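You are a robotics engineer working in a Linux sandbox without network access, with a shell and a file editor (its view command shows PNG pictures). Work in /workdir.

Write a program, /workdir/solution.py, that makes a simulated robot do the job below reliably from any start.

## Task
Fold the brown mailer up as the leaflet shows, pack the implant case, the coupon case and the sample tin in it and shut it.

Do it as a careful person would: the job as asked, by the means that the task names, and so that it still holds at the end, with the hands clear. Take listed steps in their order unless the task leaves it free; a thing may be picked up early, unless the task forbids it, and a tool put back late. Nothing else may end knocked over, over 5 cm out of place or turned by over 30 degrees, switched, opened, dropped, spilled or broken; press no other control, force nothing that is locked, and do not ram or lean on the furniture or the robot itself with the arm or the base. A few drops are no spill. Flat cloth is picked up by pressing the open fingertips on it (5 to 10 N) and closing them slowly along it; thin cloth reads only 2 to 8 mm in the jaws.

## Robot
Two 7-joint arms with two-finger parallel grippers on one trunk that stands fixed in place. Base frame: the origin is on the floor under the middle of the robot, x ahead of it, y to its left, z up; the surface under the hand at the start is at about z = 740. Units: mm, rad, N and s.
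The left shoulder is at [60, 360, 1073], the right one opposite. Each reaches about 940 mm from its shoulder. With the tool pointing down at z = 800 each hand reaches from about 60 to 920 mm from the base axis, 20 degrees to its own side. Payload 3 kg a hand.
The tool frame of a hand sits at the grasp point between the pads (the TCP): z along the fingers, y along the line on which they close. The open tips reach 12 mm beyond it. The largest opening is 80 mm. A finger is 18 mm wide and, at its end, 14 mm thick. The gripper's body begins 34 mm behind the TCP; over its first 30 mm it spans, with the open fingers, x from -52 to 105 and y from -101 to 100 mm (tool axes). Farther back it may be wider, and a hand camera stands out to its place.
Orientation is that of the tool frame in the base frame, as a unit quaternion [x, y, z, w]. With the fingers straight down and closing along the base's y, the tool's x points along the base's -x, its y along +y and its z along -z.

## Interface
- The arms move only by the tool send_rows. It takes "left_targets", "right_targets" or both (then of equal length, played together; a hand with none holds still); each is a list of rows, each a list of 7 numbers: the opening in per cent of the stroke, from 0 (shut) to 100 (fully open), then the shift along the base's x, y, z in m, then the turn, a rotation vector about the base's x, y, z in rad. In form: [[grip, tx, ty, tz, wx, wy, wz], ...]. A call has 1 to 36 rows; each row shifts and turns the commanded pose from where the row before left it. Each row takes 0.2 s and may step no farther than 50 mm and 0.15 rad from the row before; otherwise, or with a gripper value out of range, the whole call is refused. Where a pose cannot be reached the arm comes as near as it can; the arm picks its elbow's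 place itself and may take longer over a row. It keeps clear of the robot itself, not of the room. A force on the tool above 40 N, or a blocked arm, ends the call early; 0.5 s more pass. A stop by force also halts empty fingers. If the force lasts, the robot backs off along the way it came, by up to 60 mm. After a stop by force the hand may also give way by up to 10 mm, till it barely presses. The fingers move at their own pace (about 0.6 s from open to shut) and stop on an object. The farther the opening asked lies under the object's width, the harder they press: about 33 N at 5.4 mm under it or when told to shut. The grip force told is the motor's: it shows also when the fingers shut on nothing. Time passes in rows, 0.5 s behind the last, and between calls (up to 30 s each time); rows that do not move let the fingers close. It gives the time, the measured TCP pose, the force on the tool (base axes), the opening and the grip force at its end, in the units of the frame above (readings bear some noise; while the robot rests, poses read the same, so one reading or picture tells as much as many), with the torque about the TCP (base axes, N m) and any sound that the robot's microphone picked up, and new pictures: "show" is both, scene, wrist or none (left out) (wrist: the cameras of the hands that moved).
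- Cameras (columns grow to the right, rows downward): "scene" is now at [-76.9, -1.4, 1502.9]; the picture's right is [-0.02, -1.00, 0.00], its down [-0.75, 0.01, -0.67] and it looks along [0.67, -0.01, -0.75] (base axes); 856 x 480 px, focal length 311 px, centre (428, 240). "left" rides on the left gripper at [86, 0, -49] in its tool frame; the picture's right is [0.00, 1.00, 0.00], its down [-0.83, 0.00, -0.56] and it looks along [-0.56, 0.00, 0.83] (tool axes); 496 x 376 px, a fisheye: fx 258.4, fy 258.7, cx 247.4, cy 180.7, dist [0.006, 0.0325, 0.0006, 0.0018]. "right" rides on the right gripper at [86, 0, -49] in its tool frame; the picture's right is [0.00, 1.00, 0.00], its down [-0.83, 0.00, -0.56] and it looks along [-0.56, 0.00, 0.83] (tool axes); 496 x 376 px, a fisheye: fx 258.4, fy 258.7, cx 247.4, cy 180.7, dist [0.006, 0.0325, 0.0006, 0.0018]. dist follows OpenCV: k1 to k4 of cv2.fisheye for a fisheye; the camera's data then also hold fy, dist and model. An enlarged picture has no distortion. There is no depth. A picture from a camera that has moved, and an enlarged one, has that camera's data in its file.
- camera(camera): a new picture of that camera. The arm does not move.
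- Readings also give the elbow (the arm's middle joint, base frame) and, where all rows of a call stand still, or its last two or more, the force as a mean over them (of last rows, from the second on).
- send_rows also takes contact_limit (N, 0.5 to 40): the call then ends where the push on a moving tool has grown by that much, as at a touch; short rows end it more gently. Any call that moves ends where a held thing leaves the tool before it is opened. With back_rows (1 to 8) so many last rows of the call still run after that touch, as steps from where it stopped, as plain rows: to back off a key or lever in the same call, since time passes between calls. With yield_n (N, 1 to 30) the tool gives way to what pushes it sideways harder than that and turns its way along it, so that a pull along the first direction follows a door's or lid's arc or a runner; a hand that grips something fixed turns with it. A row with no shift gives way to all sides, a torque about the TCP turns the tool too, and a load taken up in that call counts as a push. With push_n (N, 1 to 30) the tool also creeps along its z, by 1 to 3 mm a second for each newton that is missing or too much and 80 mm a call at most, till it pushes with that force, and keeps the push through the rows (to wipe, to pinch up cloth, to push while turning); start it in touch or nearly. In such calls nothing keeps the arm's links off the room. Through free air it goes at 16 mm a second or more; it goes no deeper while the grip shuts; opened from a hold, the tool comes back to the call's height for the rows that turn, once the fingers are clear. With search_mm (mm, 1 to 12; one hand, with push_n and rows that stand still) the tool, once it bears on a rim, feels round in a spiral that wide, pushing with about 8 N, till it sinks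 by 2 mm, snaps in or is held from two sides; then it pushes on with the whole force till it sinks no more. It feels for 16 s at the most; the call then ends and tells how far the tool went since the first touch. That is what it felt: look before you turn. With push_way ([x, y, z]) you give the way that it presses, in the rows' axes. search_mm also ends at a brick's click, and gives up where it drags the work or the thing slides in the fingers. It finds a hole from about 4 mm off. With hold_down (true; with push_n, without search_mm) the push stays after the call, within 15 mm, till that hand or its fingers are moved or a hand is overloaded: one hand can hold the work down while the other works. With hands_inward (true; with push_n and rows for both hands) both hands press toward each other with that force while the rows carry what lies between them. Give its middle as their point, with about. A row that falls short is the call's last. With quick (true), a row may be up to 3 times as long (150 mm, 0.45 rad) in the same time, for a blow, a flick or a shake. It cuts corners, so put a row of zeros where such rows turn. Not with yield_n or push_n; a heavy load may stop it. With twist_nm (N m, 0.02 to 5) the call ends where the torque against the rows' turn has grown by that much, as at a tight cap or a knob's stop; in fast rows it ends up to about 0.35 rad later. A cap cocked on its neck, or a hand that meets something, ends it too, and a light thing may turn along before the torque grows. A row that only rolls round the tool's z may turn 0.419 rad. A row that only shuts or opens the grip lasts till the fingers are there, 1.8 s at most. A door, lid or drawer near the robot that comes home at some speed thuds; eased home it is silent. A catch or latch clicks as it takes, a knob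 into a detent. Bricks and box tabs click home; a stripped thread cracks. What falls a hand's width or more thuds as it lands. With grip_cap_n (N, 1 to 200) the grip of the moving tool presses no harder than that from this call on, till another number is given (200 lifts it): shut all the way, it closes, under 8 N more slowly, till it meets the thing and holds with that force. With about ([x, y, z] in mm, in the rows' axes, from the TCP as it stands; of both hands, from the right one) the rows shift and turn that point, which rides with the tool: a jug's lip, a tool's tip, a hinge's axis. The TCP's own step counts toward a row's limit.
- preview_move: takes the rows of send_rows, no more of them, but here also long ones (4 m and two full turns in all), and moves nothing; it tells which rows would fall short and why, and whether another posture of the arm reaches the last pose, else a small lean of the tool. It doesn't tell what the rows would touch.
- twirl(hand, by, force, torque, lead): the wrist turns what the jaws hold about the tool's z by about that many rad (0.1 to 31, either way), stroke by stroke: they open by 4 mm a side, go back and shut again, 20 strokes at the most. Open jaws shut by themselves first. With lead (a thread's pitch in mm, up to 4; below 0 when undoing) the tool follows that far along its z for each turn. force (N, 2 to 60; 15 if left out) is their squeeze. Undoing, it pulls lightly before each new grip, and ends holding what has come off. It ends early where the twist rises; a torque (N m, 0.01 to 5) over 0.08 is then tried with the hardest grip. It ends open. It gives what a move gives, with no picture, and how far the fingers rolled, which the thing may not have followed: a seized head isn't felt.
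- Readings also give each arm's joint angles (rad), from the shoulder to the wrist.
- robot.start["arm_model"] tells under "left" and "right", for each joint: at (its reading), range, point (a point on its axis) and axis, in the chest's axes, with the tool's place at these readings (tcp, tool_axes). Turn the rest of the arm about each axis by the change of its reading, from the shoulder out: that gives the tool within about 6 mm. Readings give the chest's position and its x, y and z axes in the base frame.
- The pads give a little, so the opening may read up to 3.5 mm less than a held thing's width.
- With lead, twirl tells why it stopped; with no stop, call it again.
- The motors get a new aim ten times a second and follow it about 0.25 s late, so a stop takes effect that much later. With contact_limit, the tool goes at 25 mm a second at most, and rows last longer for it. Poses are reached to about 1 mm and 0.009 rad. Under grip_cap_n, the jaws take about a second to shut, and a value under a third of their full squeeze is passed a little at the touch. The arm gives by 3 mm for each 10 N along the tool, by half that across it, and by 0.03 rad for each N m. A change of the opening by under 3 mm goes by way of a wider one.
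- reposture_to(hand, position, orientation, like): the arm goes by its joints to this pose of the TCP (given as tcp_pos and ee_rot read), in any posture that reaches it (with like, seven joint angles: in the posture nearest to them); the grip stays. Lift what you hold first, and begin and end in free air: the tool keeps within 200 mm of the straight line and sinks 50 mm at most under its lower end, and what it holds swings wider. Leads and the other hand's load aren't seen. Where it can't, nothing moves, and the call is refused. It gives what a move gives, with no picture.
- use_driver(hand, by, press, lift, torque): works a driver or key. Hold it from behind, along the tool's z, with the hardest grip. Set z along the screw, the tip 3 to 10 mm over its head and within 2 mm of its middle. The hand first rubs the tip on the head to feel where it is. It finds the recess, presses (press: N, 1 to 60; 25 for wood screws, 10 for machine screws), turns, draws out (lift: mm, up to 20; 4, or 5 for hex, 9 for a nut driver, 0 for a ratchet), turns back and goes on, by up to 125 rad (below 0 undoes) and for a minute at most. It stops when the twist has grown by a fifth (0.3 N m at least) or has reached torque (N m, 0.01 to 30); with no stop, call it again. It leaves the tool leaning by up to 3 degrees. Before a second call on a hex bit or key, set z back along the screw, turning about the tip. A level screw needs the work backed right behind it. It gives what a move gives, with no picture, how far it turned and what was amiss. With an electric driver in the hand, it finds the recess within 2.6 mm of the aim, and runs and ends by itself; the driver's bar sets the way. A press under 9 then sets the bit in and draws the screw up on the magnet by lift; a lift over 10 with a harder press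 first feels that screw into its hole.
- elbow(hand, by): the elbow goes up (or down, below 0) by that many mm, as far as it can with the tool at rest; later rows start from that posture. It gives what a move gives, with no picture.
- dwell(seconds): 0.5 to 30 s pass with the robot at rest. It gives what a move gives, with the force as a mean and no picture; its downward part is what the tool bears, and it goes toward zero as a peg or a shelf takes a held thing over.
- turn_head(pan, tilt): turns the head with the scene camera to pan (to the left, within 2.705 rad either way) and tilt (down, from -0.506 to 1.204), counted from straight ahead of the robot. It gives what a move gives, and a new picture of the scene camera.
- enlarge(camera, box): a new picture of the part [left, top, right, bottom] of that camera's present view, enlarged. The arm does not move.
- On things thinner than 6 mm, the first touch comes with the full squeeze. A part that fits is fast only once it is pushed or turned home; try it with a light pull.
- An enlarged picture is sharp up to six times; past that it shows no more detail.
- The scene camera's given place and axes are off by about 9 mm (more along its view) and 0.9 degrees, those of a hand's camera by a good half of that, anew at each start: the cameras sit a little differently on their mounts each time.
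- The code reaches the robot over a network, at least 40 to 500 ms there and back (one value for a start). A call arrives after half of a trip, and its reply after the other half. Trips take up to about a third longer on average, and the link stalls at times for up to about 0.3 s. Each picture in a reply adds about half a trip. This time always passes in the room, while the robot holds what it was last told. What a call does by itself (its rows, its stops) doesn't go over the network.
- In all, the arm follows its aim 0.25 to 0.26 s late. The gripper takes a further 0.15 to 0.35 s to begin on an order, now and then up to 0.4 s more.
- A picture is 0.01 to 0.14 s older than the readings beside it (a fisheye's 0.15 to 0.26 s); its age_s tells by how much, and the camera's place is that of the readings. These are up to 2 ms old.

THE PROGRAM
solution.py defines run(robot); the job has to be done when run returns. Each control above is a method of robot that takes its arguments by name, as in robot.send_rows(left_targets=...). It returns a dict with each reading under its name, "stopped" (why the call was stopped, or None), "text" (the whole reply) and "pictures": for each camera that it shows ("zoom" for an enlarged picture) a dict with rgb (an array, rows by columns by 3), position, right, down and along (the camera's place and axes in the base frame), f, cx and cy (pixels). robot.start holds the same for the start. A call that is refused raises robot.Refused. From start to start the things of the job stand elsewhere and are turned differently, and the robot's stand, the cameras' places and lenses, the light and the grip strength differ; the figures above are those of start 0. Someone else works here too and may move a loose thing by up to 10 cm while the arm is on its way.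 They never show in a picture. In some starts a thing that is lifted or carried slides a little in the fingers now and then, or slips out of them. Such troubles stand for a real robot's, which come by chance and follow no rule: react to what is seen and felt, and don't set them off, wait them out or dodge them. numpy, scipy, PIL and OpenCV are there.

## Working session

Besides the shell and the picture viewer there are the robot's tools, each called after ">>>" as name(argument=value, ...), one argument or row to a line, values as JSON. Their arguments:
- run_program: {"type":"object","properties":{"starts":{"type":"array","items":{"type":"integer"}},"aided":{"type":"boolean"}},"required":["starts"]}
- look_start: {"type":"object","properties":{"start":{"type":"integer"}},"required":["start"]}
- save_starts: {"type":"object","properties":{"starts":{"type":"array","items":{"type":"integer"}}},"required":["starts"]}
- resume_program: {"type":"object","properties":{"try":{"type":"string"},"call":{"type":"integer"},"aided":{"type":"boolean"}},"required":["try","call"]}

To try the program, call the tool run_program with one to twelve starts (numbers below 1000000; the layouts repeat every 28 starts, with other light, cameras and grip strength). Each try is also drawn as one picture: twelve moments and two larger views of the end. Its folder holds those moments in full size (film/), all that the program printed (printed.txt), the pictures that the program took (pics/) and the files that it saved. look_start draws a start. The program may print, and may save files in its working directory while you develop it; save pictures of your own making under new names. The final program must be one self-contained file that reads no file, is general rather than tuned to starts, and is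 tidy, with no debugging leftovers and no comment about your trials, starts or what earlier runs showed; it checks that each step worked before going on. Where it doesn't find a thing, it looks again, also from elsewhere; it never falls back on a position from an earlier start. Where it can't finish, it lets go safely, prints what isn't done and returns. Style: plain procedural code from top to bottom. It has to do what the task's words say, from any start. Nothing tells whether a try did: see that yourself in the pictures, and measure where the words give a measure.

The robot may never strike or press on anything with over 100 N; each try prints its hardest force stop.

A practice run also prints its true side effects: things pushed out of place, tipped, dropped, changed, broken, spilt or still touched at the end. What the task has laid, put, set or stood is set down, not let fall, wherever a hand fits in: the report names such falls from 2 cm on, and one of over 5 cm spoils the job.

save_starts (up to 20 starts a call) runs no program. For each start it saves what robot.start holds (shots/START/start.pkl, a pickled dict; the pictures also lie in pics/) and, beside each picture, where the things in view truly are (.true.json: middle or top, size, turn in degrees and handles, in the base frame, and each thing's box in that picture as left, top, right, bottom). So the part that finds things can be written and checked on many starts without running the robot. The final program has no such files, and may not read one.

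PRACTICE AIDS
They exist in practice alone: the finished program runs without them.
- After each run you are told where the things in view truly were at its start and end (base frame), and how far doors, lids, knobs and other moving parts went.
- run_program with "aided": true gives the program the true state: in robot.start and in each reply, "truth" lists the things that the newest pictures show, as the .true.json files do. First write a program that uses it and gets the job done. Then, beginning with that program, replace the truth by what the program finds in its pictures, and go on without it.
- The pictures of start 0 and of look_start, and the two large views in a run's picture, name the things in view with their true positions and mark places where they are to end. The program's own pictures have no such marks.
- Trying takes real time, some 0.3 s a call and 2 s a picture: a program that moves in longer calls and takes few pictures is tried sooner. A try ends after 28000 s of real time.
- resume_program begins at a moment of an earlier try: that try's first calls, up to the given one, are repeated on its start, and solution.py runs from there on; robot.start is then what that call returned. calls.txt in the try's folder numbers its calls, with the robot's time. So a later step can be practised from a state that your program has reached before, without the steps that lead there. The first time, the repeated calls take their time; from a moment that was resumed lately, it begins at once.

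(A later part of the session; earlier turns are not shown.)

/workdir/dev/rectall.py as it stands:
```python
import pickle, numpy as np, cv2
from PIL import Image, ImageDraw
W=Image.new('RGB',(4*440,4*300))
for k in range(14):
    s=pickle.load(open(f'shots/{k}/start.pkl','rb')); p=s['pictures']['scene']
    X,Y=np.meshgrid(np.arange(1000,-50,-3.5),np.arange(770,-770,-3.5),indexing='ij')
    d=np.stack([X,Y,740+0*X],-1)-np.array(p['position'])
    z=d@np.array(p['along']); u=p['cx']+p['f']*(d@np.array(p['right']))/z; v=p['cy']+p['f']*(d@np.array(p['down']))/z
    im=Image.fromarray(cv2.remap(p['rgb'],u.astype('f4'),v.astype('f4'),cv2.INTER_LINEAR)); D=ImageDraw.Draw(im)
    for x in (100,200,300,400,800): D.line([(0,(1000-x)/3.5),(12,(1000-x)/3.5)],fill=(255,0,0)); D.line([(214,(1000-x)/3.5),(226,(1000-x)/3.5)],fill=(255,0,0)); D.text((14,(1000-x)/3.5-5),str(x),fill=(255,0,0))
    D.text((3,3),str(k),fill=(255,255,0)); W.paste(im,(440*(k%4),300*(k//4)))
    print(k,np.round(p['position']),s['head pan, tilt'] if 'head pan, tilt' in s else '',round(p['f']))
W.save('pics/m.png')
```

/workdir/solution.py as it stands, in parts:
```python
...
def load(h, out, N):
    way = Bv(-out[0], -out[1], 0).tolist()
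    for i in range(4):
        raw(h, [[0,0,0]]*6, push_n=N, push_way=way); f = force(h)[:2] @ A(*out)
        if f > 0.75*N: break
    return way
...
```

View /workdir/start0/pics/000_scene.png

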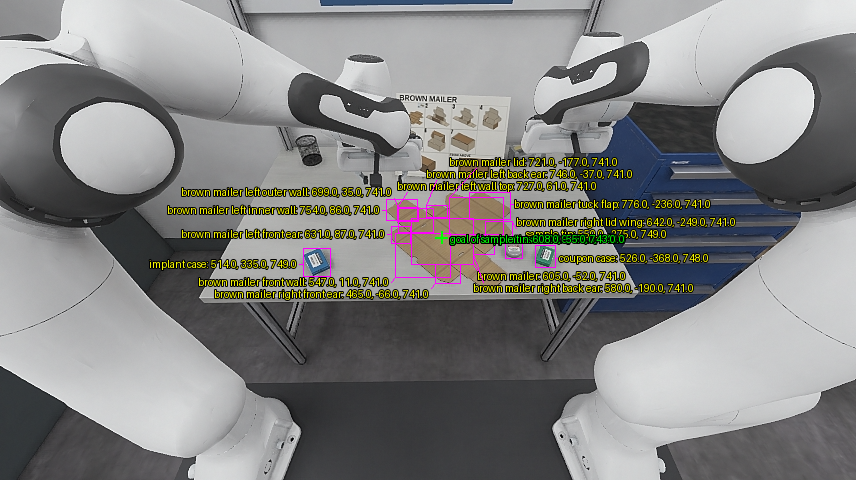

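```bash
cd /workdir; python3 dev/rectall.py; ls runs/084_start13 runs/084_start13/pics | head -30; cat runs/084_start13/pics/*zoom.json | head -c 900; echo; grep -n "seesaw\|cage(" dev/e3*.py dev/e2*.py; tail -3 runs/084_start13/calls.txt | cut -c1-200; cat runs/040_start13/printed.txt | cut -c1-170 | tail -32
```

```text
0 [-7.700e+01 -1.000e+00  1.503e+03] [-0.016, 0.843] 311
1 [ -84.   -0. 1493.] [0.0, 0.958] 298
2 [ -82.  -12. 1498.] [-0.148, 0.904] 306
3 [ -80.   10. 1499.] [0.12, 0.888] 383
4 [ -87.   -6. 1490.] [-0.08, 0.995] 309
5 [ -83.    2. 1495.] [0.031, 0.935] 288
6 [ -84.    3. 1494.] [0.035, 0.949] 392
7 [ -82.   -6. 1496.] [-0.068, 0.918] 397
8 [ -82.   -4. 1496.] [-0.044, 0.92] 330
9 [ -87.   19. 1493.] [0.244, 0.958] 315
10 [ -87.  -19. 1493.] [-0.244, 0.958] 329
11 [ -84.   18. 1496.] [0.216, 0.92] 375
12 [ -84.   18. 1496.] [0.216, 0.93] 308
13 [-7.9e+01 -1.0e+00  1.5e+03] [-0.012, 0.88] 384
runs/084_start13:
calls.txt
film
film.png
pics
printed.txt
solution.py

runs/084_start13/pics:
413_zoom.json
413_zoom.png
414_scene.json
414_scene.png
421_zoom.json
421_zoom.png
427_zoom.json
427_zoom.png
437_zoom.json
437_zoom.png
439_zoom.json
439_zoom.png
445_zoom.json
445_zoom.png
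448_zoom.json
448_zoom.png
451_zoom.json
451_zoom.png
454_zoom.json
454_zoom.png
457_zoom.json
{"position": [-79.2, -0.9, 1499.7], "right": [-0.0116, -0.9999, 0.0], "down": [-0.7706, 0.009, -0.6373], "along": [0.6372, -0.0074, -0.7706], "f": 1790.4, "cx": 458.3, "cy": 214.4, "age_s": 0.028}{"position": [-79.3, -1.0, 1499.7], "right": [-0.0115, -0.9999, 0.0], "down": [-0.7706, 0.0089, -0.6373], "along": [0.6373, -0.0073, -0.7706], "f": 1596.4, "cx": 457.1, "cy": 350.1, "age_s": 0.043}{"position": [-79.2, -0.9, 1499.7], "right": [-0.0115, -0.9999, 0.0], "down": [-0.7706, 0.0089, -0.6373], "along": [0.6373, -0.0074, -0.7706], "f": 1589.7, "cx": 461.1, "cy": 351.7, "age_s": 0.029}{"position": [-79.2, -0.9, 1499.7], "right": [-0.0115, -0.9999, 0.0], "down": [-0.7706, 0.0089, -0.6373], "along": [0.6373, -0.0074, -0.7706], "f": 1589.7, "cx": 461.1, "cy": 351.7, "age_s": 0.047}{"position": [-79.2, -0.8, 1499.7], "right": [-0.0114, -0.9999, 0.0001], "down": [-0.7706, 0.0087, -0.6373], "alo
dev/e22.py:13:    cage(A(300+95,0,ZT)); 
dev/e24.py:16:    cage(A(345+90,70,ZT))
dev/e25.py:3:    cage(A(345+72,50,ZT))
dev/e25.py:5:    seesaw(345)
417 678.2 s reposture_to
418 688.8 s dwell
419 688.9 s enlarge
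#7 level t=11.3 | l [-155.4  -74.5    1.8] F[ 0.2  0.2 -0.3] w0.2 | r [154.6  74.8   1.8] F[-0.2 -0.3 -0.5] w0.0
#10 level t=14.6 | l [-148.7  -67.9    0.4] F[ 0.9 -0.3  0.8] w0.2 | r [148.   68.8   2.5] F[0.6 1.1 0. ] w0.0
#11 moved t=17.6 | l [-148.1  -69.1    1.7] F[-2.1 -1.4 -1. ] w0.2 | r [149.6  68.5   0.8] F[1.8 1.2 0.4] w0.0
#12 moved t=20.4 | l [-148.5  -68.4    2.7] F[-2.8 -1.7 -0.9] w0.2 | r [148.4  69.2   1.2] F[ 3.1  2.  -1.2] w0.0
    after #18 ang: eLF=1 eRB=1 box [0. 8. 2.] yaw -92 tilt 0
edge v -79.95126616152766
#24 pressed t=43.5 | l [-25.4 251.6  19.7] F[ 0.6  0.1 -0.4] w80.0 | r [-25.7 -58.1  12.7] F[-1.7 -0.6  3.9] w79.6
     #25 ang: F=-4 eLF=1 B=-1 box [ 0. -1. 11.] yaw -92 tilt 5
#26 in t=45.9 | l [-25.3 234.1  20.9] F[ 0.  -1.  -0.5] w80.0 | r [-25.4 -58.2  12.3] F[-1.5  0.4  3.2] w79.6
     #27 ang: F=-5 eLF=1 B=-2 box [ 0. -1. 12.] yaw -91 tilt 6
#28 rocked t=47.8 | l [-25.5 234.   20.8] F[ 0.  -0.4 -0.3] w80.0 | r [-24.3 -56.9   4.7] F[ 1.2 -0.2  1.3] w79.8
     #29 ang: T=1 Lid=4 eLF=1 B=5 box [ 2.  -0.9  2. ] yaw -91 tilt 0
#30 held t=49.6 | l [-25.3 233.8  21. ] F[-0.3  0.7  0.5] w80.1 | r [-24.6 -56.2   3.1] F[ 6.5 -3.6 20.8] w79.2
     #31 ang: T=1 Lid=4 eLF=1 B=5 box [ 1. -1.  1.] yaw -91 tilt 0
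edge [-21.2 278.5  31.6]
#32 30 t=52.2 | l [-25.4 201.9 101.2] F[-1.   0.7 -0.7] w80.1 | r [-26.8 -54.7   3.1] F[ 4.9 -4.1 21. ] w79.3
     #33 ang: T=4 Lid=12 eLF=1 B=20 box [0. 0. 1.] yaw -91 tilt 0
#34 65 t=54.6 | l [-26.6 107.1 186.6] F[ 0.6  0.8 -0.4] w79.9 | r [-26.9 -54.6   3.1] F[ 6.3 -2.9 20.4] w79.3
     #35 ang: T=4 eLF=1 Lid=11 B=57 box [0. 0. 1.] yaw -91 tilt 0
    free #37 ang: eLF=1 B=20 T=1 box [0. 0. 1.] yaw -91 tilt 0
```

View /workdir/pics/m.png

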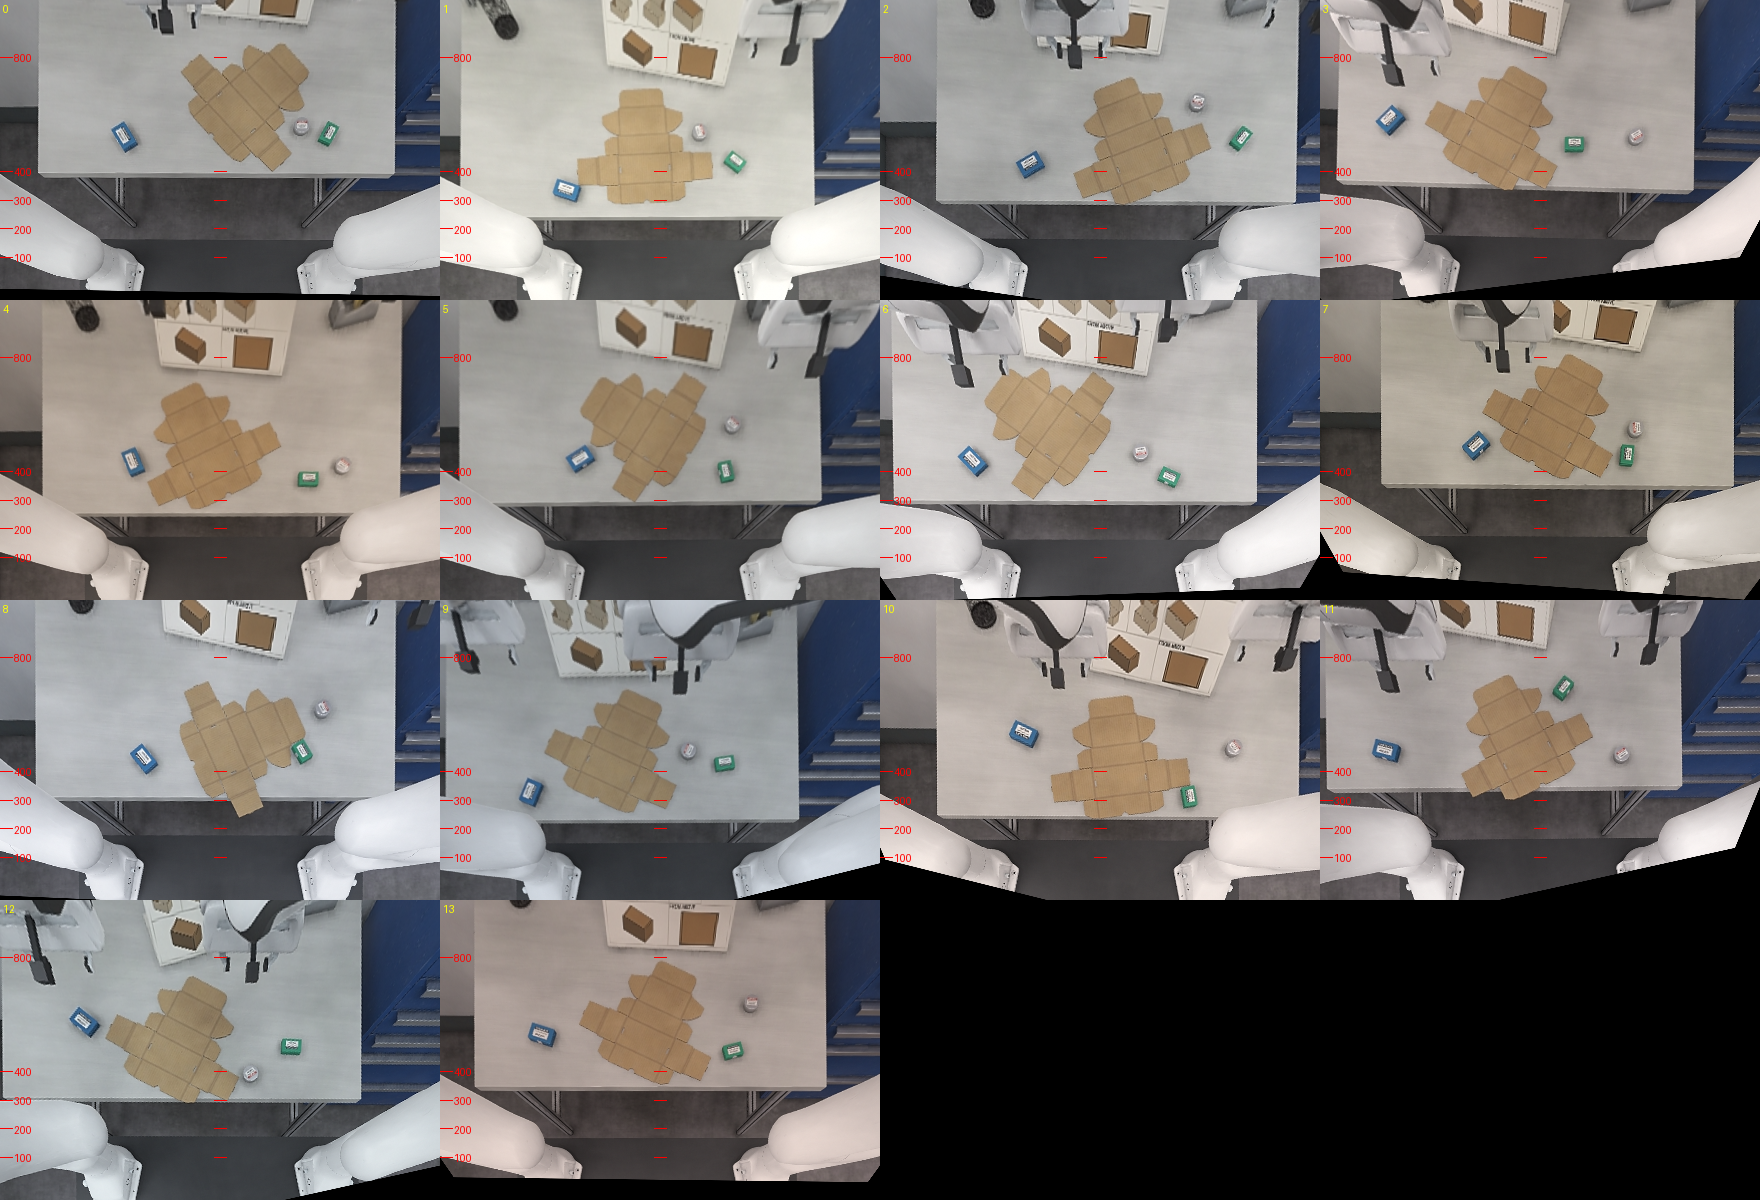

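```bash
cd /workdir; tail -8 runs/040_start13/solution.py; echo; tail -8 runs/061_start13/solution.py; cat runs/061_start13/printed.txt | cut -c1-150 | tail -48 | grep -v "^#" | head -30; python3 -c "
import json,pickle
t=json.load(open('shots/13/pics/000_scene.true.json'))
t=t if isinstance(t,list) else t[list(t)[0]]
for x in t[:3]+t[-5:]: print(x)
s=pickle.load(open('shots/13/start.pkl','rb')); print(s.keys()); print({k:v for k,v in s['pictures']['left'].items() if k!='rgb'})
"
```

```text
    play({'left': [padpose(P(t), 90, 180, 12, 20) for t in np.arange(t0 + 2, 30, 2.5)]}); repb('30'); see('', 260, (0, 120, 60), False)
    play({'left': [padpose(P(t), 90, 180, 12 * (65 - t) / 35, 20) for t in np.arange(30, 66, 5)]}); repb('65'); see('', 260, (0, 80, 100), False)
    move('left', padpose(P(45) + (0, 8, 0), 90, 180, 0, 20), padpose(P(30) + (0, 12, 10), 90, 180, 0, 0), padpose(P(30) + (0, 12, 80), 90, 180, 0, 0), step=15); see('free', 260, (0, 80, 100))
def run(robot):
    begin(robot); set_box(robot.start); S['T']=robot.start['truth']
    cage(A(345+72,50,ZT))
    home('left',140); home('right',140); see('after')
    seesaw(345)

    raise SystemExit
def let_go(h, z=150):
    raw(h, [[0, 0, 0]] * 4, push_n=1, push_way=[0, 0, -1]); repb('eased', h[0]); raw(h, [[0, 0, 1.5], [0, 0, 3], [0, 0, 8]]); rise(h, z)
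def run(robot):
    resume(robot); S['grip']={'left':100,'right':100}
    print(S['r']['left_tcp_pos'],S['r']['right_tcp_pos'])
    let_go('right'); side_holder('right'); see('', 260, (0, 40, 40), True)
    front_wall(); raise_back(); lid_back(); carry('left',(490,0))
[643.6, 70.5, 948.6] [369.3, 77.3, 755.2]
[-0.3, 0.6, 0.6, 2.5, -1.0, 0.0, -0.3]
     #10 ang: tR=1 T=1 B=20 box [-0.  1.  2.] yaw -91 tilt 0
     #17 ang: tR=2 eRF=-5 F=139 B=20 eLF=-5 box [-0.1  4.   1. ] yaw -92 tilt 0
     #19 ang: tR=2 eRF=-9 F=141 B=20 eLF=-9 box [-0.1  4.   1. ] yaw -92 tilt 0
     #21 ang: tR=2 eRF=-14 F=144 B=20 eLF=-14 box [-0.1  4.   1. ] yaw -92 tilt 0
     #23 ang: tR=2 eRF=-19 F=146 B=20 eLF=-19 box [-0.1  4.   1. ] yaw -92 tilt 0
     #25 ang: tR=2 eRF=-24 F=148 B=20 eLF=-24 box [-0.1  4.   1. ] yaw -92 tilt 0
     #27 ang: tR=2 eRF=-29 F=150 B=20 eLF=-29 box [-0.1  4.   1. ] yaw -92 tilt 0
    free #30 ang: tR=2 eRF=-11 F=86 B=20 eLF=-11 box [-0.1  3.   2. ] yaw -92 tilt 0
     #35 ang: tR=2 T=3 eRF=-11 Lid=9 F=86 B=84 box [-1. -1.  2.] yaw -91 tilt 0
    free #38 ang: tR=2 eRF=-11 T=1 Lid=1 F=86 B=40 box [-1. -1.  2.] yaw -91 tilt 0
[-0.3, 0.8, 0.6, 1.8, 0.6, 1.2, -1.5]
     #43 ang: tR=2 wL=-2 eRF=-11 Lid=-14 T=1 B=43 box [-0.9 -4.   5. ] yaw -90 tilt 2
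     #45 ang: tR=2 oR=2 wL=-2 eRF=-11 Lid=-36 T=1 B=62 box [-0.8 -6.   4. ] yaw -90 tilt 2
     #47 ang: tR=2 wL=-1 eRF=-11 Lid=-71 T=1 B=101 box [-0.8 -6.   1. ] yaw -90 tilt 0
     #49 ang: tR=2 wL=-1 eRF=-11 Lid=-95 T=1 B=128 box [-0.8 -5.   1. ] yaw -90 tilt 0
     #51 ang: tR=2 wL=-1 eRB=-3 eRF=-11 eLB=-2 Lid=-102 T=1 B=137 box [-0.8 -5.   1. ] yaw -90 tilt 0
     #53 ang: tR=2 wL=-1 eRB=-1 eRF=-10 Lid=-56 T=1 eLB=-1 B=82 box [ 0.1 -4.   2. ] yaw -91 tilt 0
    free #56 ang: tR=2 eRF=-10 eRB=-1 F=86 T=1 B=63 eLB=-1 box [-0.9 -4.   2. ] yaw -91 tilt 0
    > stopped (left hand): the force on the tool passed its limit at 45 N (the readings are from after the stop); the commanded pose is 
    > stopped in row 3 (left hand): the force on the tool passed its limit at 52 N (the readings are from after the stop); the commanded
    > stopped in row 18 (left hand): the force on the tool passed its limit at 51 N (the readings are from after the stop); the commande
    carried #71 ang:  box [ 199. -187. -661.] yaw -101 tilt 133Traceback (most recent call last):
  File "<string>", line 5, in <module>
    for x in t[:3]+t[-5:]: print(x)
             ~^^^^
TypeError: 'float' object is not subscriptable
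```

```bash
cd /workdir; python3 - <<'E'
import glob,os
for r in ('040','061','078','081','083','084'):
    d=glob.glob(f'runs/{r}_*')[0]
    fs=sorted(glob.glob(d+'/pics/*.png'),key=os.path.getmtime)
    print(d,len(fs),os.path.getmtime(d+'/printed.txt')-os.path.getmtime(d+'/solution.py'), open(d+'/calls.txt').read().split('\n')[-2])
E
python3 - <<'E'
from PIL import Image
import glob
fs=[sorted(glob.glob(f'/workdir/runs/{r}_*/pics/*zoom.png'),key=lambda f:int(f.split('/')[-1].split('_')[0]))[k] for r,k in (('061',-1),('078',-1),('081',-1),('083',12))]
W=Image.new('RGB',(856*2,960))
for i,f in enumerate(fs): W.paste(Image.open(f),(856*(i%2),480*(i//2)))
W.save('/workdir/pics/m.png')
E
```

```text
runs/040_start13 11 61.73699903488159 37 58.3 s enlarge
runs/061_start13 20 193.32089734077454 108 168.9 s enlarge
runs/078_start13 22 221.03116631507874 202 336.1 s enlarge
runs/081_start13 25 133.7779278755188 277 441.1 s enlarge
runs/083_start13 32 238.06459784507751 419 685.6 s enlarge
runs/084_start13 18 221.3071734905243 419 688.9 s enlarge
```

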